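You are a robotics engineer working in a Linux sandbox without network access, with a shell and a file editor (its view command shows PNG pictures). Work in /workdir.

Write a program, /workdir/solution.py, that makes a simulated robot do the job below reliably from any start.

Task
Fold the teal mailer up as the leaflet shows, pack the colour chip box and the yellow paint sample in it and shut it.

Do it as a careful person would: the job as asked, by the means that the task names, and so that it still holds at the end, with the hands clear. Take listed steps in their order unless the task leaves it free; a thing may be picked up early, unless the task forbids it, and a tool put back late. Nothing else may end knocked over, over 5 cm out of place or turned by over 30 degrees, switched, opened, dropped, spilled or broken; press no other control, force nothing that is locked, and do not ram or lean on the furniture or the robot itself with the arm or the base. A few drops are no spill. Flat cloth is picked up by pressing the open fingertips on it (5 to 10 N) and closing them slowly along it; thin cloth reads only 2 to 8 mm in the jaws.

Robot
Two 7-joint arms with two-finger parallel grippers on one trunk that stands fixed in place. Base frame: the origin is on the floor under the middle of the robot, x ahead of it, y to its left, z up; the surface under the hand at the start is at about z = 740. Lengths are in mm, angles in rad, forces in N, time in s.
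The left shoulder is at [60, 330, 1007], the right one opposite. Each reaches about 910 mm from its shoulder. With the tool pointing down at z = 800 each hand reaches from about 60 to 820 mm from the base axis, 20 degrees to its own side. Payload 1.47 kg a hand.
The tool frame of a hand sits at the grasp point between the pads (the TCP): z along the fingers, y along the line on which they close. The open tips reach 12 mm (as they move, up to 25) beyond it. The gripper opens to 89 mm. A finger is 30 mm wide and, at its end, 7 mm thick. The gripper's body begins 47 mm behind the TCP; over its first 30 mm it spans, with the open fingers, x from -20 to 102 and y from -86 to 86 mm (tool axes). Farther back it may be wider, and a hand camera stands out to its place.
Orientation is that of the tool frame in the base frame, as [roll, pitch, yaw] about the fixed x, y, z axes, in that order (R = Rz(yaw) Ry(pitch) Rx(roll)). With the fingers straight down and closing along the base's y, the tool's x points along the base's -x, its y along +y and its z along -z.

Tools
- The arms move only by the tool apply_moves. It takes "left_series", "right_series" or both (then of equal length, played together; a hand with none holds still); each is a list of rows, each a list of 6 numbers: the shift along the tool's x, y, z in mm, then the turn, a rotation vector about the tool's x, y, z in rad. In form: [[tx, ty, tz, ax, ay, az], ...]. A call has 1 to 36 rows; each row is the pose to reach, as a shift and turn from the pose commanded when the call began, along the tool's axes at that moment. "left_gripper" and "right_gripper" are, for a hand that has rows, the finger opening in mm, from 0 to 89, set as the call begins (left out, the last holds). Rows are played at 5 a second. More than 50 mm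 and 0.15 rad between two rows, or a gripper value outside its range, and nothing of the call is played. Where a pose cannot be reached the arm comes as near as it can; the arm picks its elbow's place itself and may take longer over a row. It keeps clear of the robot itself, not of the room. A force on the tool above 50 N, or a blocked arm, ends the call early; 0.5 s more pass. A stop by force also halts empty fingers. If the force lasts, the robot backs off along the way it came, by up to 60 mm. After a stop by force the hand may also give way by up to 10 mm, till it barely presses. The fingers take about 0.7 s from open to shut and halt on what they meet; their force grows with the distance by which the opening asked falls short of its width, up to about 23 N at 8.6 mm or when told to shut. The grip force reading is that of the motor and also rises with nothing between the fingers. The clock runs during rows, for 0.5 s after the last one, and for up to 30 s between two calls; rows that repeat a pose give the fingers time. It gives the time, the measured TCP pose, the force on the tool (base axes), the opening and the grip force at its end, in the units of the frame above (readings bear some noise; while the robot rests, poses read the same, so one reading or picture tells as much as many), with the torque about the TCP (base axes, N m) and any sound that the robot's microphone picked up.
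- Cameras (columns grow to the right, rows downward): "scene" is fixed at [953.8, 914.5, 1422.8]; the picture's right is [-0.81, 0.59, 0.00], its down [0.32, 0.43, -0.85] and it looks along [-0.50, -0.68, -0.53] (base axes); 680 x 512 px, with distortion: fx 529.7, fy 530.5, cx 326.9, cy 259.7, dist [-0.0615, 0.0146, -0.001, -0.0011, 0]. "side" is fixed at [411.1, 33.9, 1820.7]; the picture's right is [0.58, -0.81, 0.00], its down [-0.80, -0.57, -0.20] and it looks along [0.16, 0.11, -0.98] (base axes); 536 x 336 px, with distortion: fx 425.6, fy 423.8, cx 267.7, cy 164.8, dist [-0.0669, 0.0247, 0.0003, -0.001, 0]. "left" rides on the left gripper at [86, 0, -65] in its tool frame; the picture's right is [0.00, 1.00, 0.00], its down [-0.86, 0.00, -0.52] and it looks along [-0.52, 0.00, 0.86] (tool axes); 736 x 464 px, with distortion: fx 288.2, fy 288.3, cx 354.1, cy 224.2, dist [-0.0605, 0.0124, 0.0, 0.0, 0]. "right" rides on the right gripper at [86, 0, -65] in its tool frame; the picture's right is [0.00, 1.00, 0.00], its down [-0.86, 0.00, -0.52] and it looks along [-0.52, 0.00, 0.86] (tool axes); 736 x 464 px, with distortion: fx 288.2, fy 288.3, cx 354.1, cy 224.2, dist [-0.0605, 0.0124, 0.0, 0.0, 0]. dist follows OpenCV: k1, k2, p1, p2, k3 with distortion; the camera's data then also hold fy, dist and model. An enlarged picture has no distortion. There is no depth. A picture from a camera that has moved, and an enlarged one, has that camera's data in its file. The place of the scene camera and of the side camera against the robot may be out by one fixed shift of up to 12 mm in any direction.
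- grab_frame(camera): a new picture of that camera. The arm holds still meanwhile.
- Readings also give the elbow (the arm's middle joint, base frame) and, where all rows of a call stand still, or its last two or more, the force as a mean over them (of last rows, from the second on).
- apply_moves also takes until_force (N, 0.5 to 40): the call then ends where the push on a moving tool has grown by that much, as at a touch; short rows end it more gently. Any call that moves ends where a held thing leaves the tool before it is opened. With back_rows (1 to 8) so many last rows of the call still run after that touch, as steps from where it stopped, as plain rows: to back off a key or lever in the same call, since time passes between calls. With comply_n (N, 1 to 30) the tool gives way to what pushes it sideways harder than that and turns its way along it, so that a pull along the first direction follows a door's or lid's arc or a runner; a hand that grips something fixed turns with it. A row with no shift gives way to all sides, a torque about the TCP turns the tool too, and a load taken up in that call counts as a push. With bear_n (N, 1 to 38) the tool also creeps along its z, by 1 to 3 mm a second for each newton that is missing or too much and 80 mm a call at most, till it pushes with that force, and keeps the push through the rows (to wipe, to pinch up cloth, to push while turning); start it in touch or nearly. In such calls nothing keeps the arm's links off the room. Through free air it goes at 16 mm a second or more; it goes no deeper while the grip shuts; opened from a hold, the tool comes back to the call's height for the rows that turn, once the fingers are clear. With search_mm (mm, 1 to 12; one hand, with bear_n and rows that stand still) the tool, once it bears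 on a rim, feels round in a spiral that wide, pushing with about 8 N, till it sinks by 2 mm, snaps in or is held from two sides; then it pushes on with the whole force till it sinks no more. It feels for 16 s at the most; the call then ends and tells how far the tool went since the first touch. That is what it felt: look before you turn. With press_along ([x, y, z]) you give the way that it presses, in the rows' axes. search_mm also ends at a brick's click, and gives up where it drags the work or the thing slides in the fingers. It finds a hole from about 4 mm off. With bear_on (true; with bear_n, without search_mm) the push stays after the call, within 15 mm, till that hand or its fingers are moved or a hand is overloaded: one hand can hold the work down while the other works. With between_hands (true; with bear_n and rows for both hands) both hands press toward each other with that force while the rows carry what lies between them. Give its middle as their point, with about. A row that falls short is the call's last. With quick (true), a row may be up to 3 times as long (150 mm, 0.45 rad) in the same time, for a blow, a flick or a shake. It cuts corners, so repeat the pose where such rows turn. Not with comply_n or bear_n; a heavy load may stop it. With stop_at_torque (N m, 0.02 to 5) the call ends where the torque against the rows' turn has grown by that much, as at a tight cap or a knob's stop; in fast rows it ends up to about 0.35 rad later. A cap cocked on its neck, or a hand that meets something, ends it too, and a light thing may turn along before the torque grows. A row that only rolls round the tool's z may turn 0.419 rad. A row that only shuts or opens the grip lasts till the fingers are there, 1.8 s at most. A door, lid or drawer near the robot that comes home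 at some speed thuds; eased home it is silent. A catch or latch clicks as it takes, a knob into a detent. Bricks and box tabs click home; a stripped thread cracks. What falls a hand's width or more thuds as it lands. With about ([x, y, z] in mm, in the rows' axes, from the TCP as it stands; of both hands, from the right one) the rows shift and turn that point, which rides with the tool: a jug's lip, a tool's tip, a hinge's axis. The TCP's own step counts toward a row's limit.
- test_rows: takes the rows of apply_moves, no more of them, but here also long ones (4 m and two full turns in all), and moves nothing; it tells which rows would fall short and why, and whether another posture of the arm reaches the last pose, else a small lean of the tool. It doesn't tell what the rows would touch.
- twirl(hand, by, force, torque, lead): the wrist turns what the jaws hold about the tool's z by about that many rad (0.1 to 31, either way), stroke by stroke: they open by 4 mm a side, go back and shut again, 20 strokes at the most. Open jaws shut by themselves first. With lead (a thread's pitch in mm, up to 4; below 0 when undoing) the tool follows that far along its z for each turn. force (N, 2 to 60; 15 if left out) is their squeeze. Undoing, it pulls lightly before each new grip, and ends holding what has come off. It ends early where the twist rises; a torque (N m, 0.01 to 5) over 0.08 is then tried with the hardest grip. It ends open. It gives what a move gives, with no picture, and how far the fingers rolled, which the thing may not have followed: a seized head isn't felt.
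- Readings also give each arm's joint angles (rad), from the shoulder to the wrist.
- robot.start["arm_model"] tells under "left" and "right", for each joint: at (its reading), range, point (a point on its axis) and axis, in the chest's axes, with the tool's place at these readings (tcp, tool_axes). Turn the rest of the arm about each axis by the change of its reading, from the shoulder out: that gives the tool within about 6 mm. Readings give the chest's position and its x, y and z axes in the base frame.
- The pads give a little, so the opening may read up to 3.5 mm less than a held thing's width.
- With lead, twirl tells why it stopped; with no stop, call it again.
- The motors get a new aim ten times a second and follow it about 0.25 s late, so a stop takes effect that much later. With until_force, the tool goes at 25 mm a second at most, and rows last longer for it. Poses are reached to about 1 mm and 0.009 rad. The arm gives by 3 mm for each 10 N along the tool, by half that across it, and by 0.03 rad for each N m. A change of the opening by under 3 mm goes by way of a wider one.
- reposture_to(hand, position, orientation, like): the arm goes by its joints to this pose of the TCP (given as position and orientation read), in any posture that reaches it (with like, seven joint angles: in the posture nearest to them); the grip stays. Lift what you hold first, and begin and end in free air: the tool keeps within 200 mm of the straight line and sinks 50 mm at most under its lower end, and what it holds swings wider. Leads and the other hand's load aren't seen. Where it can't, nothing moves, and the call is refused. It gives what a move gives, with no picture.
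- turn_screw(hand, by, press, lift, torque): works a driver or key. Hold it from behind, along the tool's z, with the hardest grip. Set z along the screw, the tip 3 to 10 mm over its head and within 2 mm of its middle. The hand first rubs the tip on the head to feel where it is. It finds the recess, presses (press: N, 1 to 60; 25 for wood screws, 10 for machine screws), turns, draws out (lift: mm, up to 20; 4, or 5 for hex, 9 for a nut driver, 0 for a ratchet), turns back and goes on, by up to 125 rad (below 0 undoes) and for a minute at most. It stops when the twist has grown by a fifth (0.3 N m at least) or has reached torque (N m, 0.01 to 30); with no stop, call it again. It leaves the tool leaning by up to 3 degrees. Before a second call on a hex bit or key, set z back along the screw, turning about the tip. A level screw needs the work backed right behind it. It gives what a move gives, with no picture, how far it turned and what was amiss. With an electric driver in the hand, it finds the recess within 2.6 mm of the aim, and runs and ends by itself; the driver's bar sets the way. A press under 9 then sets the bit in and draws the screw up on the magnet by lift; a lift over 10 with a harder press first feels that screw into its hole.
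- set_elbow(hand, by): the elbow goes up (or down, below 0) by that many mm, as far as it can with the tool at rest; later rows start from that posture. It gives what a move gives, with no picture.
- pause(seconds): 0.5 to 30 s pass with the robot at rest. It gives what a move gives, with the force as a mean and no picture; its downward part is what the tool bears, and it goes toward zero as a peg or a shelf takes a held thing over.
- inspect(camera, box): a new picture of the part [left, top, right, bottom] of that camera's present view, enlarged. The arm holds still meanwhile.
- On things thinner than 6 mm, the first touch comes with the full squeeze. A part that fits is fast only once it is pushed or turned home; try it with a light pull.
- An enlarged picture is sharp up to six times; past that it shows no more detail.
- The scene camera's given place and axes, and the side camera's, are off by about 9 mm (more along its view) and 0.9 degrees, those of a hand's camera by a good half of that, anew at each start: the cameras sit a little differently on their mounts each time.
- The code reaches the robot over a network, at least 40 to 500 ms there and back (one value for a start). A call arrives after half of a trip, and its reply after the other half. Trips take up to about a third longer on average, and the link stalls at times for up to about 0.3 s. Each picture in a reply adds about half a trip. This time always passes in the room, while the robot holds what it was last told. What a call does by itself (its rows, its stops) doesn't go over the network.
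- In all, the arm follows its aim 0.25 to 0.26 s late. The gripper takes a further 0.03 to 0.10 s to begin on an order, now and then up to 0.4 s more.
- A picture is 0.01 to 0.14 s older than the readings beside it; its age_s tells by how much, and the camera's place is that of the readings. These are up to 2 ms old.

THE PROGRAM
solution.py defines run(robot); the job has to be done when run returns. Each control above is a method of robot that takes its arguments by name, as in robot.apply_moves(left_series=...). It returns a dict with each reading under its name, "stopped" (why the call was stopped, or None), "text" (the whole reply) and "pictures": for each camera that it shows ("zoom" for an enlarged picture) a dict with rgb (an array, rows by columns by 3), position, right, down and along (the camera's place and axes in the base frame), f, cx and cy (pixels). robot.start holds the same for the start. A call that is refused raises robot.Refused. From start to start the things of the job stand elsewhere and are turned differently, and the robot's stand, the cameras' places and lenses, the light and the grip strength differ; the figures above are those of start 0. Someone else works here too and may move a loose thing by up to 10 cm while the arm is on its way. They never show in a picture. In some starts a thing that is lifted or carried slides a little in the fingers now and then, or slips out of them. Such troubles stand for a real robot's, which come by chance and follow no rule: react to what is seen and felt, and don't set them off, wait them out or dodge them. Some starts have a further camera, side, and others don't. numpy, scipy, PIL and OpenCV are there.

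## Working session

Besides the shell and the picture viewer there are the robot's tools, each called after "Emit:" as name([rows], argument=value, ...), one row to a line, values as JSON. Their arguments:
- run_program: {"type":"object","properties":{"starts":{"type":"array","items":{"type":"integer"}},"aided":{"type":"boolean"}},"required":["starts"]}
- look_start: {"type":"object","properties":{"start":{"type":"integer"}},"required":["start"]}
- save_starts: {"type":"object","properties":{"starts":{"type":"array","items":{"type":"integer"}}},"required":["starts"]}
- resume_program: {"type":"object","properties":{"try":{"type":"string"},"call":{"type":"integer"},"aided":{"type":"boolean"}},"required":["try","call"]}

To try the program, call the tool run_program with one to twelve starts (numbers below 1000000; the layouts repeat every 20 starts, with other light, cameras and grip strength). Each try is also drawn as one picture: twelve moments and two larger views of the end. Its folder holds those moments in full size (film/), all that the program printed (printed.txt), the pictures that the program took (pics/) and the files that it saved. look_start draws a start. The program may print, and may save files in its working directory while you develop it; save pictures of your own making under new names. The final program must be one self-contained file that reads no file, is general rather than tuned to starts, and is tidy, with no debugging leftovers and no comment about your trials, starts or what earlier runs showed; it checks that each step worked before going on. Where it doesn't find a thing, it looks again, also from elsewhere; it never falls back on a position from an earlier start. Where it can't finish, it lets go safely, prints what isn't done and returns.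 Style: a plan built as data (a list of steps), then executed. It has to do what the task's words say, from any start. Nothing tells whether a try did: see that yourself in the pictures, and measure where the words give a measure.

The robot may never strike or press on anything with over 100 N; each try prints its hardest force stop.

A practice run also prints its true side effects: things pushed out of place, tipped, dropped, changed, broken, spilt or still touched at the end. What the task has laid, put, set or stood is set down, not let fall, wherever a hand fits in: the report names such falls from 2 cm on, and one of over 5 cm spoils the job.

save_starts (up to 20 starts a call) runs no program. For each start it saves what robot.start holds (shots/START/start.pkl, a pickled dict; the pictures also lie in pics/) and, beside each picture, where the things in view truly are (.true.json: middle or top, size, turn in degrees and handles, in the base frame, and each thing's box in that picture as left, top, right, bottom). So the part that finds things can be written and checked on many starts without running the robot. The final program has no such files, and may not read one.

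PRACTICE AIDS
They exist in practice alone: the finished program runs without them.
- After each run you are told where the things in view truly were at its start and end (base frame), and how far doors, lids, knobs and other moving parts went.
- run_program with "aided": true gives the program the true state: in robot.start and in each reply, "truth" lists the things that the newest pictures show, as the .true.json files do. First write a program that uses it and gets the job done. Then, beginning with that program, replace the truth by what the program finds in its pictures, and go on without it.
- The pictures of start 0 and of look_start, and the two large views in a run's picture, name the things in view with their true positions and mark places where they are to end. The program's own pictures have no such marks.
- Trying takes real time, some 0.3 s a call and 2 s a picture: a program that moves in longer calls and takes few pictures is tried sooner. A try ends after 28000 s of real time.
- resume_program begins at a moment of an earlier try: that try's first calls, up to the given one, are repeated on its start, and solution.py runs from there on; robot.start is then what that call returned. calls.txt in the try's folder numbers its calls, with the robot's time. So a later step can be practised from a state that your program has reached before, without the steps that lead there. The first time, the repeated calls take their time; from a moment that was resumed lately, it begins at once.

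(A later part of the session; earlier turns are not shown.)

```bash
cd /workdir && cat dev/f/60_steps.py
```

```text
# ---------------------------------------------------------- finding the things and making room

def look_around(job):
    """Finds the flat blank, calibrates the hand cameras on it and finds the goods."""
    eyes = job.eyes
    views = list(eyes.start_views)
    job.mailer = eyes.find_blank(views)
    x = np.clip(transform(job.mailer, MIDDLE)[0], 520, 620)
    for side in sorted(SIDES, key=lambda hand: abs(job.arms.at[hand][1, 3] - 40)):
        job.arms.reposture(side, pose(axes((0, -0.2 * side, -1), (0, side, 0)), (x, 40 + 180 * side, 980)))
    job.arms.move({}, dict.fromkeys(SIDES, 0), dwell=2)
    views += [eyes.look(side) for side in SIDES]
    job.stand_by(*SIDES)
    views += [eyes.look(side) for side in SIDES]
    job.mailer = eyes.calibrate(views)
    for good in GOODS:
        job.goods[good] = eyes.find_good(good, views)
    for good in GOODS:
        search_for(job, good)


def search_for(job, good):
    """Looks from other places for a good that has been lost sight of."""
    for x, y in ((480, 330), (480, -300), (620, 250), (620, -220), (500, 40)):
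        if job.goods[good] is not None:
            return
        side = LEFT if y > 0 else RIGHT
        job.arms.fly_to(side, pose(axes((0.3, 0, -1), (1, 0, 0)), (x, y, 1010)), 0, height=1000)
        job.goods[good] = job.eyes.find_good(good, [job.eyes.look(side), *job.eyes.fixed_views()])
        job.stand_by(side, height=1000)
    require(job.goods[good] is not None, f"the {good.name} is nowhere to be seen")


def scooping(mailer, side, x, y, z, width=45):
    """The open hand astride the front wall, with the inner edge of its outer pad at (x, y, z)."""
    c, s = cos_sin(6)
    return mailer @ tool_pose((x, y, z), (0, s, -c), (-side, 0, 0), width, (0, -side * width / 2))


def scoop_choice(mailer):
    """How far a hand must stretch to lift the front wall, which hand it is and where it lifts."""
    front = -mailer[:2, 1]
    sides = SIDES if front[0] > 0.8 else [LEFT if front[1] > 0 else RIGHT]
    return min((stretch(side, scooping(mailer, side, x, -114, 0)), side, x) for side in sides for x in (-28, 28))


def push_needed(mailer):
    """How far the blank has to be pushed by its front edge until that edge is within reach."""
    for distance in range(0, 200, 20):
        if scoop_choice(shifted(mailer, distance * mailer[:3, 1]))[0] <= REACH - 15 * (distance > 0):
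            return distance
    raise Trouble("the front wall is out of reach")


def route_to_workplace(mailer):
    """Poses through which the blank slides, turning where its circle is clear of the leaflet."""
    yaws = np.linspace(yaw_of(mailer), yaw_of(mailer) + wrapped(90 - yaw_of(mailer)), 30)
    turning = [shifted(lying(*TURNING_PLACE, yaw), -turned((0, 0, 1), yaw)[:3, :3] @ MIDDLE) for yaw in yaws]
    return [mailer] + turning + [WORKPLACE]


def in_the_way(job, point):
    """Whether a good that lies here would be met by the sliding blank or by the working hands."""
    x, y, _ = transform(inverse(WORKPLACE), point)
    if abs(x) < 300 and abs(y) < 170:
        return True
    pushed = shifted(job.mailer, push_needed(job.mailer) * job.mailer[:3, 1])
    route = in_rows({0: [job.mailer] + route_to_workplace(pushed)}, 25, 0.2)[0]
    fingers = transform(job.mailer, (0, -130, 0))
    return (np.linalg.norm((point - fingers)[:2]) < 115
            or min(distance_from_blank(transform(inverse(p), point)) for p in route) < 52)


def goods_in_the_way(job):
    return [good for good in GOODS if in_the_way(job, job.goods[good][:3, 3])]


def nearer_hand(place):
    return LEFT if place[1, 3] > WORKPLACE[1, 3] else RIGHT


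def gripping(side, good, place, pitch):
    """The pose that takes a good across its width, the hand leaning toward its camera by pitch."""
    outward = place[:3, 3] - SHOULDER[side]
    camera = place[:3, 0] * np.sign(place[:3, 0] @ outward)
    c, s = cos_sin(pitch)
    along = c * vec(*DOWN) - s * camera
    # For a far good the hand leans back toward the shoulder instead.
    excess = max(0, np.linalg.norm(outward[:2]) - REACH + 10)
    along[:2] += unit(outward[:2]) * min(excess / WRIST, 0.4)
    return tool_pose(raised(place, good.grip_z)[:3, 3], along, camera, good.width)


def pick_up(job, good, pitch, toward_camera=0):
    """Takes a good, looking at it anew on the way down; returns the hand that holds it."""
    arms, side = job.arms, nearer_hand(job.goods[good])
    for height in (100, 45, 45, 45):
        believed = job.goods[good]
        arms.fly_to(side, raised(gripping(side, good, believed, pitch), height), good.width + 28, 790 + height)
        job.goods[good] = job.eyes.find_good(good, [job.eyes.look(side)], near=believed)
        require(job.goods[good] is not None, f"the {good.name} is not where it was")
        if height < 100 and np.linalg.norm((job.goods[good] - believed)[:2, 3]) < 12:
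            break
    grasp = gripping(side, good, job.goods[good], pitch)
    grasp = shifted(grasp, toward_camera * unit(grasp[:3, 0] * (1, 1, 0)))
    arms.go(side, raised(grasp, good.height + 4))
    require(not arms.touch(side, grasp, 6), f"a finger came down on the {good.name}")
    arms.carrying = side
    require(abs(arms.grip(side, 0) - good.width) < 5, f"the fingers did not get the {good.name}")
    return side


def set_down(job, side, good, goal, spare):
    """Lowers a good until it stands, opens the fingers by the spare width and draws them out."""
    arms = job.arms
    arms.go(side, raised(goal, 8), step=15, until_force=12)
    require(arms.touch(side, raised(goal, -6), 2), f"there is nothing under the {good.name}")
    require(arms.at[side][2, 3] < goal[2, 3] + 5, f"the {good.name} does not go all the way down")
    arms.carrying = None
    arms.grip(side, good.width + spare)
    arms.go(side, raised(goal, 40))


def park(job, good, taken):
    """Moves a good to the nearest place beside the work that is not taken."""
    side = nearer_hand(job.goods[good])
    others = [p[:3, 3] for other, p in job.goods.items() if other is not good and p is not None]
    start = job.goods[good][:3, 3]
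    spots = [vec(x, 40 + side * y, TABLE_Z) for x in range(510, 631, 30) for y in range(305, 411, 15)]
    spots.sort(key=lambda spot: np.linalg.norm(spot - start) + abs(spot[0] - 540))
    spot = next((spot for spot in spots
                 if all(np.linalg.norm(spot - other) > 110 for other in others) and not taken(spot)), None)
    require(spot is not None, f"there is no room for the {good.name}")
    side = pick_up(job, good, 0)
    place = lying(spot[0], spot[1], 0)
    goal = gripping(side, good, place, 0)
    passes_close = any(np.linalg.norm(other - p) < 100 for other in others
                       for p in np.linspace(job.arms.tip(side), spot, 10))
    lift = 30 if passes_close else 14
    job.arms.fly_to(side, raised(goal, lift), height=goal[2, 3] + lift)
    set_down(job, side, good, goal, 25)
    job.goods[good] = place
    job.stand_by(side, height=860)


def make_room(job):
    for good in goods_in_the_way(job):
        park(job, good, partial(in_the_way, job))


def push_nearer(job):
    """Pushes the blank toward the robot with both fingertips on its front edge."""
    arms, width = job.arms, 80
    c, s = cos_sin(24)

    def pushing(y, z):
        return job.tool((0, y, z), (0, -s, -c), (0, -1, 0), width, (-PAD, 0))

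    side = min(SIDES, key=lambda hand: stretch(hand, pushing(-118, 0)))
    distance = push_needed(job.mailer)
    arms.fly_to(side, pushing(-118, 12), width, height=880)
    require(arms.touch(side, pushing(-118, -4)), "there is no table beside the front edge")
    z = job.local(arms.tip(side, (-PAD, 0)))[2] - 0.3
    arms.go(side, pushing(-118, z), pushing(distance - 109, z), step=8)
    job.mailer = shifted(job.mailer, distance * job.mailer[:3, 1])
    arms.go(side, pushing(-116, z), pushing(-116, 60))
    job.stand_by(side, height=880)


# ---------------------------------------------------------------------- the front and back wall

def raise_front_wall(job, side, x):
    """One hand holds the floor down; the other gets a pad under the front wall and pinches it."""
    arms = job.arms
    lean = job.mailer[:2, :2].T @ (0, -side)
    lean = unit((lean[0], max(lean[1], 0.55)))
    holding = job.tool((x, 34, BOARD), (*-lean, -1), (*-lean, 1), offset=(-PAD, 0))
    at = partial(scooping, job.mailer, side, x)
    arms.fly({-side: raised(holding, 110), side: at(-114, 100)}, {-side: 0, side: 45}, height=865)
    arms.fly({-side: raised(holding, 12), side: at(-114, 70)})
    arms.hold_down(-side, holding, 25)
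    table = 0

    def on_arc(angle, radius, lower=0, width=45):
        c, s = cos_sin(angle)
        return at(-WALL_Y - radius * c, table + radius * s - lower, width)

    if job.angles["front wall"] < 18:
        # The rubber pad, pressed on the card's edge, takes the edge along and leaves the wall ajar.
        arms.go(side, at(-114, 7))
        if arms.touch(side, at(-114, -4)):
            table = job.local(arms.tip(side, (0, -side * 22.5)))[2] - 0.7
        arms.go(side, at(-109, table), on_arc(0, 50), *(on_arc(angle, 50) for angle in range(0, 67, 3)))
        arms.go(side, *(on_arc(angle, 51) for angle in (58, 50, 42, 36)), on_arc(32, 58), on_arc(32, 66),
                at(-112, 25), at(-112, 10))
    first = np.clip(job.angles["front wall"] - 15, 25, 57)
    arms.go(side, *(on_arc(angle, 56, 14) for angle in np.linspace(first, 57, 5)))
    arms.go(side, *(on_arc(angle, 56, lower, 20) for angle, lower in
                    ((57, 14), (57, 14), (66, 16), (75, 19), (84, 22), (90, 25))), grip=20)
    arms.go(side, pinching_front_wall(job, side, x, 90), grip=0, dwell=4)
    require(1.5 < arms.width(side) < 5.5, "the front wall is not between the fingers")
    arms.go(-side, backed(raised(arms.aim[-side], 15), 110))
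    job.stand_by(-side, height=880)


def pinching_front_wall(job, side, x, angle):
    c, s = cos_sin(angle)
    return job.tool((x, -WALL_Y - 31 * c, BOARD / 2 + 31 * s), (0, c, -s), (-side, 0, 0))


def carry_mailer(job, side, route):
    """Slides the mailer over the table by the wall that the hand pinches."""
    grasp = inverse(job.mailer) @ job.arms.aim[side]
    for first in range(0, len(route), 8):
        job.arms.go(side, *(p @ grasp for p in route[first:first + 8]), step=20, turn=0.11)
        job.mailer = route[first:first + 8][-1]
        job.arms.raise_elbow(side)


def fold_front_wall(job):
    """Raises the front wall, slides the blank to the workplace by it and creases it to stand."""
    arms = job.arms
    _, side, x = scoop_choice(job.mailer)
    raise_front_wall(job, side, x)
    if np.greater(gap(job.mailer, WORKPLACE), (25, 0.2)).any():
        carry_mailer(job, side, route_to_workplace(job.mailer))
    else:
        carry_mailer(job, side, [WORKPLACE])
    pinching = partial(pinching_front_wall, job, side, x)
    for angles in np.linspace(94, 142, 12).reshape(3, 4):
        arms.go(side, *map(pinching, angles))
        arms.raise_elbow(side)
    for depth in (6, 12, 16, 19):
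        arms.go(side, raised(pinching(142), -depth), step=3, dwell=2)
        if arms.force(side)[2] > 21:
            break
    arms.go(side, *map(pinching, np.linspace(142, 88, 9)), dwell=1)
    job.angles["front wall"] = 85
    arms.grip(side, 30)
    arms.go(side, raised(arms.aim[side], 60))
    job.stand_by(side, height=900)


def fold_back_wall(job):
    """Lifts the lid by its overhanging end, lays it over and presses the back wall's crease."""
    arms, side = job.arms, LEFT

    def behind(angle, along, lean, clearance=1.5, width=60):
        """The outer finger on the outside of the wall and lid, which stand at the angle."""
        c, s = cos_sin(angle)
        c_lean, s_lean = cos_sin(lean)
        tip = (side * 25, WALL_Y + along * c + clearance * s, BOARD / 2 + along * s - clearance * c)
        return job.tool(tip, (0, -s_lean, -c_lean), (-side, 0, 0), width, (0, side * width / 2))

    holding = job.tool((-side * 172, 0, BOARD), (side * 0.25, 0, -1), (-side, 0, 0), 60, (PAD, 0))
    arms.fly_to(-side, raised(holding, 12), 60, height=880)
    arms.hold_down(-side, holding, 24)
    first = np.clip(job.angles["back wall"] - 20, 0, 60)
    arms.fly_to(side, behind(first, 232, 30, -58), 60, height=900 + 2.5 * first)
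    arms.go(side, behind(first, 232, 30, 21), behind(first, 196, 30, 21), step=15)
    arms.go(side, *(behind(angle, 196 - min(angle, 60) / 6, np.interp(angle, (0, 90, 135), (30, 22, 45)))
                    for angle in np.linspace(first, 135, 24)))
    arms.go(side, behind(135, 165, 52), behind(135, 135, 55, 6), step=15)
    arms.go(side, behind(135, 125, 50, 8, 0), grip=0, dwell=2)
    root = behind(138, 48, 40, 7, 0)
    arms.go(side, behind(136, 70, 45, 8, 0), root, step=15)
    for depth in (8, 14, 20, 25):
        arms.go(side, shifted(root, job.mailer[:3, :3] @ (0, -0.3 * depth, -depth)), step=3, dwell=2)
        if arms.force(side)[2] > 22:
            break
    job.angles["back wall"] = 87
    arms.go(side, root, behind(125, 70, 50, 9, 0), behind(110, 90, 55, 9, 0), behind(90, 110, 55, 12, 0),
            behind(70, 130, 45, 30, 0), step=20)
    arms.go(side, behind(70, 150, 15, 45, 0), job.sidelong(side, 230, 130, 200, 10))
    arms.go(-side, raised(arms.aim[-side], 10), raised(arms.aim[-side], 80))
    job.stand_by(*SIDES, height=880)


# ------------------------------------------------------------------------ the ears and side walls

def pinching_corner(job, side, angle):
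    """The hand takes the front wall near its own end, leaning out of the other hand's way."""
    c, s = cos_sin(angle)
    c_lean, s_lean = cos_sin(25)
    up_the_wall = vec(0, -c, s)
    tip = vec(side * 38, -WALL_Y, BOARD / 2) + 30 * up_the_wall
    return job.tool(tip, -(c_lean * up_the_wall + vec(side * s_lean, 0, 0)), (side, 0, 0))


def hold_front_wall(job, side):
    arms = job.arms
    pinching = pinching_corner(job, side, np.clip(job.angles["front wall"], 80, 90))
    arms.fly_to(side, backed(pinching, 60), 40, height=880)
    arms.go(side, pinching, step=20)
    require(1.5 < arms.grip(side, 0) < 5.5, "the front wall is not between the fingers")
    arms.go(side, pinching_corner(job, side, 90))
    if np.greater(gap(job.mailer, WORKPLACE), (12, 0.07)).any():
        carry_mailer(job, side, [WORKPLACE])


def release_front_wall(job, side):
    job.arms.grip(side, 30)
    job.arms.go(side, backed(pinching_corner(job, side, 90), 70))


def sweep_flap(job, side, end, hinge, z, lean, over):
    """With shut fingers, folds an upright flap round its hinge to the over angle and lets it go.

    The flap is at the back (end +1) or at the front (end -1), and points outward along X.
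    """
    def at(dx, dy, dz=0):
        return job.sidelong(side, hinge[0] + BOARD + dx, end * (hinge[1] + dy + PAD), z + dz, lean)

    def folded_to(angle):
        c, s = cos_sin(angle)
        return at(36 * c, -36 * s - 31.5)

    round_the_hinge = ((36, 2), (35, -10), (29, -25), (17, -38), (8, -52), (1, -60), (-8, -63))
    job.arms.go(side, at(75, 24, 25), at(36, 24), step=30)
    job.arms.go(side, *(at(*p) for p in round_the_hinge), *map(folded_to, np.linspace(120, over, 6)),
                step=12, dwell=1)
    job.arms.go(side, *map(folded_to, np.linspace(over, 105, 5)), at(45, -63), at(75, -63, 25), step=20)


def fold_ears(job, side):
    hold_front_wall(job, -side)
    sweep_flap(job, side, 1, (79.7, 52.5), 20, 55, 165)
    sweep_flap(job, side, -1, (79.7, 51.5), 20, 55, 165)
    job.arms.go(side, *(job.sidelong(side, x, 0, z, 55) for x, z in ((120, 22), (68, 22), (120, 22), (165, 60))),
                step=15)
    job.angles.update({named("front ear", side): 88, named("back ear", side): 88})
    release_front_wall(job, -side)
    job.stand_by(*SIDES, height=880)


def square_back_wall(job, side):
    """Pushes the back wall upright by the lid's wing, or its ear would catch the side wall."""
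    job.arms.go(side, *(job.sidelong(side, x, 105, 95, 55) for x in (165, 102)), step=30)
    job.arms.go(side, *(job.sidelong(side, x, y, 95, 55) for x, y in ((102, 52), (102, 80), (165, 80))), step=12)


def roll_side_wall(job, side):
    """Raises a side wall and rolls it over the ears, between the two fingers, into its slot."""
    arms = job.arms

    def forming(x, z, lean, width=54):
        """The open hand with the inner edge of its inner pad at (x, z)."""
        return job.sidelong(side, x, -8, z, lean, width, (0, side * width / 2))

    def tilted(angle):
        return job.moved(holding, turned((0, -side, 0), angle, vec(-side * (SIDE_X + 1.5), 0, 0)))

    hold_front_wall(job, -side)
    holding = arms.aim[-side]
    if job.angles[named("outer wall", -side)] < 45:
        square_back_wall(job, side)
    # The holding hand tips the mailer, so that the other gets a finger under the flap.
    arms.go(side, forming(235, 75, 55), grip=54)
    arms.go(-side, *map(tilted, np.linspace(2, 20, 6)))
    arms.go(side, forming(215, 58, 55), forming(172, 58, 55), step=20)
    arms.go(-side, *map(tilted, np.linspace(18, 0, 8)))
    way = []
    for angle in range(37, 87, 7):
        c, s = cos_sin(angle)
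        way.append(forming(SIDE_X + 102 * c, BOARD / 2 + 102 * s, np.interp(angle, (55, 90), (55, 45))))
    for angle in range(10, 91, 10):
        c, s = cos_sin(angle)
        share = angle / 90
        radius = 45 - 7 * share
        way.append(forming(86 - 10 * share - radius * s, 60 + 1.5 * share + radius * c, 45 - 20 * share))
    arms.go(side, *way)
    for angle, lean in ((105, 20), (120, 15), (132, 10), (143, 6)):
        c, s = cos_sin(angle)
        x, z = 76 - 38 * s + 1.5 * c, 60 + 38 * c + 1.5 * s
        width = (89 - x) / cos_sin(lean)[0]
        arms.go(side, forming(x, z, lean, width), grip=width, dwell=1)
    arms.go(side, forming(54, 20, 3, 34), forming(55, 8, 0, 34), grip=34, step=5, dwell=1)
    for x, width in ((75, 24), (78, 16), (79.5, 0)):
        arms.go(side, forming(x, 8, 0, 0), grip=width, dwell=2)
    require(arms.width(side) < 4 * BOARD, "the side wall does not close over the ears")
    arms.grip(side, 30)
    arms.go(side, raised(arms.aim[side], 80))
    seat_side_wall(job, side)
    job.angles.update({named(part, side): 90 for part in ("outer wall", "wall top", "inner wall")})
    release_front_wall(job, -side)
    job.stand_by(*SIDES, height=880)


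def seat_side_wall(job, side):
    """Presses on top of the rolled wall, so that its tab clicks home."""
    def pressing(z):
        return job.tool((side * 80, -8, z), (-side * 0.2, 0.2, -1), (0, -1, 0))

    job.arms.go(side, pressing(75), grip=0, dwell=2)
    for z in (62, 58, 55, 52):
        job.arms.go(side, pressing(z), step=4, dwell=1)
        if job.arms.force(side)[2] > 14:
            break
    job.arms.go(side, pressing(100))


# -------------------------------------------------------------------------------------- packing

PACKING_PITCH = 10      # keeps the hand off the upright lid


def pack(job, good):
    arms = job.arms
    search_for(job, good)
    side = nearer_hand(job.goods[good])
    if stretch(side, gripping(side, good, job.goods[good], PACKING_PITCH)) > REACH - 15:
        park(job, good, lambda spot: False)
    side = pick_up(job, good, PACKING_PITCH)
    c, s = cos_sin(PACKING_PITCH)

    def inside(x, z, width=good.width, y=4):
        return job.tool((x, y, z), (0, s, -c), (0, -1, 0), width)

    low, high = good.grip_z + BOARD, good.grip_z + 72
    beside = inside(side * 190, good.grip_z + 14, y=-10)
    arms.fly_to(side, beside, height=beside[2, 3])
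    arms.go(side, inside(side * 170, high, y=-10), inside(good.set_x, high, y=-10), inside(good.set_x, high))
    require(abs(arms.width(side) - good.width) < 5, f"the {good.name} has turned in the fingers")
    set_down(job, side, good, inside(good.set_x, low), 7)
    if good.final_x != good.set_x:
        start, end = good.set_x - good.width / 2 - 14, good.final_x - good.width / 2 - 7
        arms.go(side, inside(start, 45, 0), grip=0, dwell=2)
        arms.go(side, inside(start, 9, 0), inside(end, 9, 0), inside(end - 5, 9, 0), step=10)
    arms.go(side, inside(0, 85, y=-5), inside(side * 150, 130, y=-15))
    job.goods[good] = job.mailer @ lying(good.final_x, 4, 90, BOARD)
    job.stand_by(side)


# -------------------------------------------------------------------------------------- the lid

LID_HINGE = vec(54.5, 60)       # its Y and Z once the side walls hold the back wall


def pinching_tuck(job, side, lid, tuck, down=0):
    """The hand takes the tuck flap from above; lid and tuck are the angles of their creases."""
    c_lean, s_lean = cos_sin(22)
    up_the_wall, up_the_lid, up_the_flap = (vec(0, *cos_sin(86 + a)) for a in (0, lid, lid + tuck))
    crease = vec(side * 15, WALL_Y, BOARD / 2) + HEIGHT * up_the_wall + (LID - down) * up_the_lid
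    along = -(c_lean * up_the_flap + vec(side * s_lean, 0, 0))
    return job.tool(crease + 14 * up_the_flap, along, (side, 0, 0))


def hold_tuck(job, side):
    arms = job.arms
    pinching = pinching_tuck(job, side, job.angles["back wall"] + job.angles["lid"] - 86, job.angles["tuck flap"])
    arms.fly_to(side, backed(pinching, 70), 60, height=1000)
    arms.go(side, pinching, step=20)
    require(1.5 < arms.grip(side, 0) < 5.5, "the tuck flap is not between the fingers")
    arms.go(side, pinching_tuck(job, side, 4, 0, down=2))


def fold_wing(job, side):
    hold_tuck(job, -side)
    sweep_flap(job, side, 1, (71.7, 55.6), 112, 62, 165)
    job.angles[named("wing", side)] = 93
    job.arms.grip(-side, 40)
    job.arms.go(-side, backed(pinching_tuck(job, -side, 4, 0), 70))
    job.stand_by(side)
    job.stand_by(-side, height=1000)


def hold_rim(job, side):
    """Presses the shut fingers on the front wall's rim."""
    arms = job.arms
    arms.go(side, job.sidelong(side, 160, -54, 110, 55), *(job.sidelong(side, 56, -54, z, 55) for z in (80, 72)))
    require(arms.touch(side, job.sidelong(side, 56, -54, 55, 55), 3), "the front wall is not under the hand")
    arms.go(side, raised(arms.aim[side], -4), step=2, dwell=1)


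def release_rim(job, side):
    job.arms.go(side, raised(job.arms.aim[side], 10), job.sidelong(side, 150, -54, 100, 55))


def fold_tuck(job):
    """Creases the tuck flap only a little past square, since its spring is to hold the lid shut."""
    arms, side = job.arms, LEFT
    hold_rim(job, -side)
    hold_tuck(job, side)
    arms.go(side, *(pinching_tuck(job, side, 4 - 42 * u, 105 * u) for u in np.linspace(0, 1, 12)), dwell=1)
    arms.go(side, *(pinching_tuck(job, side, 38 * (u * u - 1), 105 - 53 * u) for u in np.linspace(0, 1, 7)),
            dwell=1)
    job.angles.update({"lid": -11, "tuck flap": 55})
    arms.grip(side, 22)
    arms.go(side, backed(pinching_tuck(job, side, 0, 52), 50))
    release_rim(job, -side)
    job.stand_by(-side)
    job.stand_by(side, height=1000)


def on_lid(opening, along):
    """Y and Z of a point on the outside of the lid, which stands open by an angle."""
    c, s = cos_sin(opening)
    return LID_HINGE + along * vec(-c, s) + BOARD / 2 * vec(s, c)


def on_tuck(opening, tuck, along):
    c, s = cos_sin(opening)
    c_flap, s_flap = cos_sin(opening - tuck)
    return LID_HINGE + LID * vec(-c, s) + along * vec(-c_flap, s_flap) + BOARD / 2 * vec(s_flap, c_flap)


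def shut_lid(job):
    """One finger pushes the lid down while the other bends the tuck flap in behind the front wall."""
    arms, side, width = job.arms, LEFT, 48

    def pushing(point, lean, opened=width):
        c, s = cos_sin(lean)
        return job.tool((0, *point), (0, -s, -c), (side, 0, 0), opened, (0, -side * opened / 2))

    def forming(opening, tuck):
        front = on_tuck(opening, tuck, 34)
        back = min((on_lid(opening, along) for along in np.arange(20, 98, 0.25)),
                   key=lambda point: abs(np.linalg.norm(point - front) - width))
        return pushing(back, np.degrees(np.arctan2(front[1] - back[1], back[0] - front[0])))

    def backing(x, y, z):
        return job.tool((-side * x, y, z), (side * 0.56, -0.56, -0.61), (-side, -1, 0), offset=(PAD, -side * 5))

    first = np.clip(194 - job.angles["back wall"] - job.angles["lid"], 58, 125)
    hold_rim(job, -side)
    arms.fly_to(side, raised(pushing(on_lid(first, 88), 30, 72), 75), 72, height=1000)
    arms.go(side, *(pushing(on_lid(opening, 88), 30, 72) for opening in np.linspace(first, 58, 11)))
    arms.go(side, pushing(on_lid(56, 82), 28), grip=width, dwell=1)
    arms.go(side, forming(54, 56), forming(48, 62), step=6)
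    # From here on the mailer is pushed backward, so the other hand stands behind it.
    release_rim(job, -side)
    arms.go(-side, job.sidelong(-side, 170, 60, 100, 55))
    arms.fly_to(-side, backing(130, 100, 70))
    arms.go(-side, backing(30, 85, 50), backing(0, 70, 42), backing(0, 54, 42), step=20)
    for opening, tuck in ((42, 75), (38, 92), (36, 110), (30, 108), (24, 104)):
        arms.go(side, forming(opening, tuck), step=4, dwell=1)
    for opening, lean in ((18, -16), (12, -9), (6, -2), (0, 6), (-7, 12)):
        arms.go(side, pushing(on_lid(opening, 53), lean), step=4, turn=0.05, dwell=1)
    job.angles.update({"lid": 90, "tuck flap": 88})
    arms.move({side: [raised(arms.aim[side], 60)], -side: [backing(50, 104, 82)]}, step=15)
    arms.go(-side, backing(150, 104, 100))
    job.stand_by(*SIDES, height=880)
```

```bash
cd /workdir && cat dev/aid.py dev/log.py dev/l.sh dev/ortho.py dev/sheet.py; cat dev/mock.py; ls runs/046_start2 | head -50; ls shots/0; du -sh runs shots; df -h . | tail -1
```

```text
# ---- DEV: truth in place of vision ---------------------------------------------------------
class Eyes:
    def __init__(self, arms, pictures):
        self.arms = arms; self.start_views = []
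    def look(self, side):
        self.arms.call('grab_frame', camera=HAND[side])
    def fixed_views(self):
        self.arms.call('grab_frame', camera='scene'); return []
    def find_blank(self, views): return true_pose()
    def calibrate(self, views): return true_pose()
    def find_good(self, good, views, near=None): return true_good(good)
    def measure_mailer(self, views, mailer, angles, changed):
        self.fixed_views()
        fresh = {our_name(k): t['now'] for k, t in DEV['truth'].items() if 'now' in t and t['stamp'] == DEV['moves']}
        return true_pose(), {**angles, **fresh}


# ---- DEV: logging, dumps -------------------------------------------------------------------
import pickle, time as _time
DEV = dict(truth={}, shots=[], label='', job=None, elbow=0, log=open('log.txt', 'w'), seen=set(), t0=_time.process_time(), ncall=0)
SHORT = (('outer wall', 'h1'), ('wall top', 'h2'), ('inner wall', 'h3'), ('front ear', 'fe'), ('back ear', 'be'), ('front wall', 'FW'), ('back wall', 'BW'), ('tuck flap', 'tuck'), ('left ', 'L'), ('right ', 'R'))
def LOG(*a):
    print(*a, file=DEV['log'], flush=True)
def short(n):
    for a, b in SHORT: n = n.replace(a, b)
    return n
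def our_name(n):
    n = n[12:].replace('lid wing', 'wing')
    return n.replace('left', '@').replace('right', 'left').replace('@', 'right')
def true_angles():
    return {our_name(k): t['now'] for k, t in DEV['truth'].items() if 'now' in t and k.startswith('teal mailer ')}
def true_pose():
    m = DEV['truth'].get('teal mailer')
    if not m: return None
    ys = [m['yaw']]
    for k, o in (('front wall', 180), ('back wall', 0), ('right outer wall', -90), ('left outer wall', 90), ('lid', 0), ('tuck flap', 0)):
        t = DEV['truth'].get('teal mailer ' + k)
        if t and t['stamp'] == m['stamp']: ys.append(m['yaw'] + wrapped(heading(t['axis']) - o - m['yaw']))
    return lying(*m['centre'][:2], np.mean(ys))
def true_good(g):
    t = DEV['truth'].get(g.name)
    return t and lying(*t['centre'][:2], t['yaw'], t['foot_top_z'][0])
def xy(p):
    return 'None' if p is None else f"({p[0,3]:.1f},{p[1,3]:.1f},{yaw_of(p):.1f})"
def angs(a):
    return ' '.join(f"{short(k)}={v:.0f}" for k, v in a.items() if abs(v) > 3.5)
_note = Arms.note
def note(self, reply):
    _note(self, reply)
    tr = reply.get('truth')
    if tr:
        for t in (tr['things'] if isinstance(tr, dict) else tr):
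            DEV['truth'][t['name']] = dict(t, stamp=DEV.get('moves', 0))
    for ln in reply.get('text', '').split('\n'):
        if ln.startswith('heard') or ('out of reach' in ln and not ln.endswith('row 1')) or (ln.startswith('stopped') and 'changed by as much' not in ln): LOG('   !', DEV['ncall'], ln[:170])
    if 'right_elbow' in reply: DEV['elbow'] = min(DEV['elbow'], reply['right_elbow'][1])
    return reply
Arms.note = note
_call = Arms.call
def call(self, control, **a):
    DEV['ncall'] += 1
    if control not in ('grab_frame', 'inspect'): DEV['moves'] = DEV.get('moves', 0) + 1
    before = self.reading
    r = _call(self, control, **a)
    job = DEV['job']
    if control == 'set_elbow':
        LOG('   elbow', a['hand'], np.round(before[a['hand'] + '_elbow']), np.round(r[a['hand'] + '_elbow']), r['stopped'] or '')
    if control == 'apply_moves' and job is not None and job.mailer is not None:
        o = ''
        for s in SIDES:
            if HAND[s] + '_series' in a or np.linalg.norm(self.force(s)) > 2.5:
                o += f" {HAND[s][0].upper()}{np.round(job.local(self.tip(s)), 1).tolist()} F{np.round(job.mailer[:3, :3].T @ self.force(s), 1).tolist()} w{self.width(s)} q6={self.joints(s)[5]:.1f}"
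        import sys
        f = sys._getframe(1); names = []
        while f and f.f_code.co_name != 'carry_out':
            if f.f_code.co_name not in ('move', 'go', 'call', 'fly_to'): names.append(f.f_code.co_name)
            f = f.f_back
        LOG(f"  {DEV['ncall']} {'<'.join(names[:2])}{o} E{r['right_elbow'][1]:.0f}")
    if control == 'grab_frame':
        DEV['shots'].append(dict(label=DEV['label'], camera=a['camera'], picture=r['pictures'][a['camera']], moves=DEV['moves'] if 'moves' in DEV else 0,
                                 at=dict(self.at), width={s: self.width(s) for s in SIDES}, truth=dict(DEV['truth']), ncall=DEV['ncall'],
                                 mailer=None if job is None else job.mailer, angles=None if job is None else dict(job.angles)))
    return r
Arms.call = call
_fly = Arms.fly
def fly(self, goals, *a, **k):
    n = DEV['ncall']; _fly(self, goals, *a, **k)
    LOG('   fly err', [np.round(self.at[s][:3, 3] - g[:3, 3], 1).tolist() for s, g in goals.items()])
_init = Job.__init__
def init(self, robot):
    _init(self, robot); DEV['job'] = self
    DEV['start'] = dict(pictures=robot.start['pictures'], at=dict(self.arms.at), truth=dict(DEV['truth']))
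Job.__init__ = init
_stock = take_stock
def take_stock(job, step):
    _stock(job, step)
    o = f"== {step.goal} call {DEV['ncall']} t={job.arms.reading['time_s']:.0f} cpu={_time.process_time() - DEV['t0']:.0f} E{DEV['elbow']:.0f} clicks {job.arms.clicks} M{xy(job.mailer)} {angs(job.angles)} | " + ' '.join(xy(p) for p in job.goods.values())
    LOG(o); DEV['elbow'] = 0
    if DEV['truth']: LOG(f"   true M{xy(true_pose())} {angs(true_angles())} | " + ' '.join(xy(true_good(g)) for g in GOODS))
    with open(f"state_{DEV['ncall']}.pkl", 'wb') as f: pickle.dump(dict(mailer=job.mailer, angles=job.angles, goods={g.name: p for g, p in job.goods.items()}, eyes=getattr(job.eyes, 'correction', None), goal=step.goal), f)
_carry = carry_out
def carry_out(job, step):
    DEV['label'] = step.goal
    if DEV.get('stop') and step.goal.startswith(DEV['stop']): return False
    return _carry(job, step)
_print = print
def print(*a, **k):
    if 'file' not in k: _print(*a, file=DEV['log'], flush=True)
    _print(*a, **k)
_run = run
def run(robot):
    try:
        _run(robot)
    finally:
        with open('shots.pkl', 'wb') as f: pickle.dump(dict(start=DEV.get('start'), shots=DEV['shots']), f)
#!/bin/bash
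# l.sh RUN [from to]  : show log
d=$(ls -d /workdir/runs/$1* | tail -1)
if [ -z "$2" ]; then grep -E '^(==|   true|   !|Try|Giv|Not|The)' $d/log.txt | sed 's/\.0\b//g; s/, /,/g' | cut -c1-210
else awk -v a=$2 -v b=$3 '{ if ($1 ~ /^[0-9]+$/) n=$1; if (n>=a && n<=b) print }' $d/log.txt | sed 's/\.0\b//g; s/, /,/g' | cut -c1-180; fi
import numpy as np, cv2, json, sys
def load(f):
    c=json.load(open(f[:-4]+'.json')); c['rgb']=cv2.imread(f)[:,:,::-1]
    for k in ('position','right','down','along'): c[k]=np.array(c[k])
    return c
def project(c,P):
    d=P-c['position']; z=d@c['along']; x=d@c['right']/z; y=d@c['down']/z
    if 'dist' in c:
        k1,k2,p1,p2,k3=c['dist']; r=x*x+y*y; s=1+r*(k1+r*(k2+r*k3))
        x,y=x*s+2*p1*x*y+p2*(r+2*x*x),y*s+p1*(r+2*y*y)+2*p2*x*y
    return np.stack([c['cx']+c['f']*x,c['cy']+c.get('fy',c['f'])*y],-1)
def ortho(c,M,x0,x1,y0,y1,z,s):
    X,Y=np.meshgrid(np.arange(x0,x1,1/s),np.arange(y1,y0,-1/s))
    P=np.stack([X,Y,X*0+z],-1)@M[:3,:3].T+M[:3,3]
    uv=project(c,P).astype(np.float32)
    return cv2.remap(np.ascontiguousarray(c['rgb']),uv[...,0],uv[...,1],cv2.INTER_CUBIC)
import sys,glob
from PIL import Image, ImageDraw
import os
# usage: sheet.py run|last pattern cols width [idx...]
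run=sys.argv[1]
if run=='last': run=sorted(glob.glob('/workdir/runs/*'),key=os.path.getmtime)[-1]
else: run=glob.glob('/workdir/runs/'+run+'*')[0]
pat=sys.argv[2]; cols=int(sys.argv[3]); w=int(sys.argv[4])
fs=sorted(glob.glob(run+'/pics/*'+pat+'*.png')) if pat!='film' else sorted(glob.glob(run+'/film/*.png'))
if len(sys.argv)>5: fs=[fs[int(i)] for i in sys.argv[5:]]
ims=[Image.open(f).convert('RGB') for f in fs]
h=max(int(i.height*w/i.width) for i in ims)
rows=(len(ims)+cols-1)//cols
W=Image.new('RGB',(cols*w,rows*h))
for k,(i,f) in enumerate(zip(ims,fs)):
    j=i.resize((w,int(i.height*w/i.width)),Image.LANCZOS); ImageDraw.Draw(j).text((4,4),f'{k}:'+os.path.basename(f)[:-4],fill=(255,255,0))
    W.paste(j,((k%cols)*w,(k//cols)*h))
W.save('/workdir/v/a.jpg',quality=90); print(run,len(fs),W.size)
import sys, pickle, json, glob, numpy as np, os
sys.path.insert(0,'/workdir/dev'); os.chdir('/tmp')
import geo
from scipy.spatial.transform import Rotation as Ro
src=''.join(open(f).read() for f in sorted(glob.glob('/workdir/dev/f/[1-7]*.py')))
S={}; exec(compile(src,'sol','exec'),S)
NAME={1:'left',-1:'right'}
def caller():
    f=sys._getframe(2); n=[]
    while f and f.f_code.co_name!='carry_out':
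        if f.f_code.co_name not in('move','go','call','fly_to'): n.append(f.f_code.co_name+':%d'%f.f_lineno)
        f=f.f_back
    return n
class Robot:
    class Refused(Exception): pass
    def __init__(s,k,until):
        s.st=pickle.load(open(f'/workdir/shots/{k}/start.pkl','rb')); s.T={}; s.q={}; s.w={}; s.arm={}; s.t=0; s.rep={}; s.n=0
        for h in NAME.values():
            s.T[h]=geo.pose(Ro.from_euler('xyz',s.st[h+'_orientation']).as_matrix(),s.st[h+'_position']); s.q[h]=np.array(s.st[h+'_joint angles']); s.w[h]=89; s.arm[h]=geo.Arm(h)
        s.start=dict(s.reply(),pictures={})
    def reply(s,stopped=None):
        r=dict(stopped=stopped,text='',time_s=s.t)
        for h in NAME.values():
            r[h+'_position']=s.T[h][:3,3].tolist(); r[h+'_orientation']=Ro.from_matrix(s.T[h][:3,:3]).as_euler('xyz').tolist(); r[h+'_force']=[0,0,0]
            r[h+'_gripper_width']=s.w[h]; r[h+'_joint angles']=s.q[h].tolist(); r[h+'_elbow']=s.arm[h].fk(s.q[h])[1][3].tolist()
        return r
    def warn(s,kind,val,info):
        k=(kind,'<'.join(s.who[:2]))
        if k not in s.rep or val<s.rep[k][0]: s.rep[k]=(round(val,1),info)
    def reposture_to(s,hand,position,orientation,like):
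        s.who=caller(); s.T[hand]=geo.pose(Ro.from_euler('xyz',orientation).as_matrix(),position); s.q[hand],e=s.arm[hand].ik(s.T[hand],like,80)
        if e>3e-3: s.warn('repost',-e*300,'')
        return s.reply()
    def set_elbow(s,hand,by):
        T=s.T[hand]; q=s.q[hand].copy(); A=s.arm[hand]
        for i in range(60):
            G,P,X=A.fk(q); J=np.vstack([np.cross(X,G[:3,3]-P).T/300,X.T]); n=np.linalg.svd(J)[2][-1]
            g=np.array([np.cross(X[k],P[3]-P[k])[2] if k<3 else 0 for k in range(7)])@n
            if abs(g)<3: break
            q,e=A.ik(T,q+n*np.sign(g)*min(.08,abs(g)/300))
        s.q[hand]=q; return s.reply()
    def old(s,hand,by):
        T=s.T[hand]; q=s.q[hand].copy()
        for i in range(25):
            q2=q.copy(); q2[2]*=0.85; q2,e=s.arm[hand].ik(T,q2)
            if e<1e-3 and s.arm[hand].fk(q2)[1][3][2]>=s.arm[hand].fk(q)[1][3][2]-.01: q=q2
        s.q[hand]=q; return s.reply()
    def apply_moves(s,**a):
        s.who=caller(); s.n+=1; T0=dict(s.T); N=None
        for h in NAME.values():
            if h+'_gripper' in a: assert 0<=a[h+'_gripper']<=89 and h+'_series' in a; s.w[h]=a[h+'_gripper']
            if h+'_series' in a: assert N in(None,len(a[h+'_series'])); N=len(a[h+'_series'])
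        assert 1<=N<=36; s.t+=N/5+.8
        for i in range(N):
            for h in NAME.values():
                if h+'_series' not in a: continue
                r=np.array(a[h+'_series'][i]); T=T0[h]@geo.pose(Ro.from_rotvec(r[3:]).as_matrix(),r[:3]); d,an=geo.dist(s.T[h],T); assert d<=50 and an<=.15,(d,an,s.who)
                s.T[h]=T; s.q[h],e=s.arm[h].ik(T,s.q[h],12)
                if e>3e-3: s.warn('reach '+h,-e*300,np.round(s.q[h],1).tolist())
                P=s.arm[h].fk(s.q[h])[1]
                if h=='right' and min(P[3][1],P[5][1])<-410: s.warn('wall',min(P[3][1],P[5][1]),'elbow' if P[3][1]<P[5][1] else 'wrist')
            if i%3==0 or i==N-1:
                if np.linalg.norm(s.T['left'][:3,3]-s.T['right'][:3,3])<300:
                    d=geo.hand_hand(*[geo.hand_at(s.T[h],s.w[h]) for h in NAME.values()])
                    if d[0]<7: s.warn('hands',d[0],d[1:])
                job=S['JOB']
                if CHECK and job.mailer is not None and any(w.startswith(('fly','stand')) for w in s.who):
                    ang={k.replace('left','@').replace('right','left').replace('@','right').replace('wing','lid wing'):v for k,v in job.angles.items()}
                    for h in NAME.values():
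                        if h+'_series' in a and s.T[h][2,3]<1080:
                            for k,v in geo.clear(geo.inv(job.mailer)@s.T[h],s.w[h],ang,6).items(): s.warn('clear '+h+' '+k,float(v.split(':')[0]),v)
        if os.environ.get('Q'): print(s.who[:2],[(h[0],np.round(s.q[h],1).tolist(),np.round(s.arm[h].fk(s.q[h])[1][3]).tolist()) for h in NAME.values() if h+'_series' in a])
        return s.reply('touch' if 'until_force' in a else None)
def trial(k,until):
    T={}
    for f in glob.glob(f'/workdir/shots/{k}/pics/*.true.json'):
        for t in json.load(open(f))['things']: T[t['name']]=t
    P=lambda n:S['lying'](*T[n]['centre'][:2],T[n]['yaw'])
    class Eyes:
        def __init__(s,*a): s.start_views=[]
        def look(s,side): pass
        def fixed_views(s): return []
        def find_blank(s,v): return P('teal mailer')
        calibrate=find_blank
        def find_good(s,g,v,near=None): return near if near is not None else P(g.name)
        def measure_mailer(s,v,m,a,c): return m,a
    S['Eyes']=Eyes; S['require']=lambda *a:None
    r=Robot(k,until); job=S['JOB']=S['Job'](r); did=[]
    for st in S['PLAN']:
        if until and st.goal.startswith(until): break
        t=r.t; ok=S['carry_out'](job,st)
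        if r.t>t: did.append(st.goal[:14]+('' if ok else ' FAILED'))
        if st.goal.startswith('find'): info=f"way {[g.name[:3] for g in S['goods_in_the_way'](job)]} push {S['push_needed'](job.mailer)} scoop {np.round(S['scoop_choice'](job.mailer)).tolist()}"
        if st.goal.startswith('move'): info+=f" parked {[np.round(p[:2,3]).tolist() for p in job.goods.values()]}"
    print(k,f'{r.t:.0f}s {r.n} calls',info,[d for d in did if 'FAILED' in d])
    for kk,v in r.rep.items(): print('    ',kk,v)
if __name__=='__main__':
    until=sys.argv[1] if sys.argv[1]!='-' else None; CHECK=not until
    for k in sys.argv[2:]: trial(int(k),until)
calls.txt
film
film.png
log.txt
pics
printed.txt
shots.pkl
solution.py
state_117.pkl
state_13.pkl
state_136.pkl
state_169.pkl
state_203.pkl
state_228.pkl
state_248.pkl
state_265.pkl
state_283.pkl
state_305.pkl
state_48.pkl
state_78.pkl
state_98.pkl
pics
start.pkl
485M	runs
100M	shots
/dev/vda        252G  1.9G   80G   3% /
```

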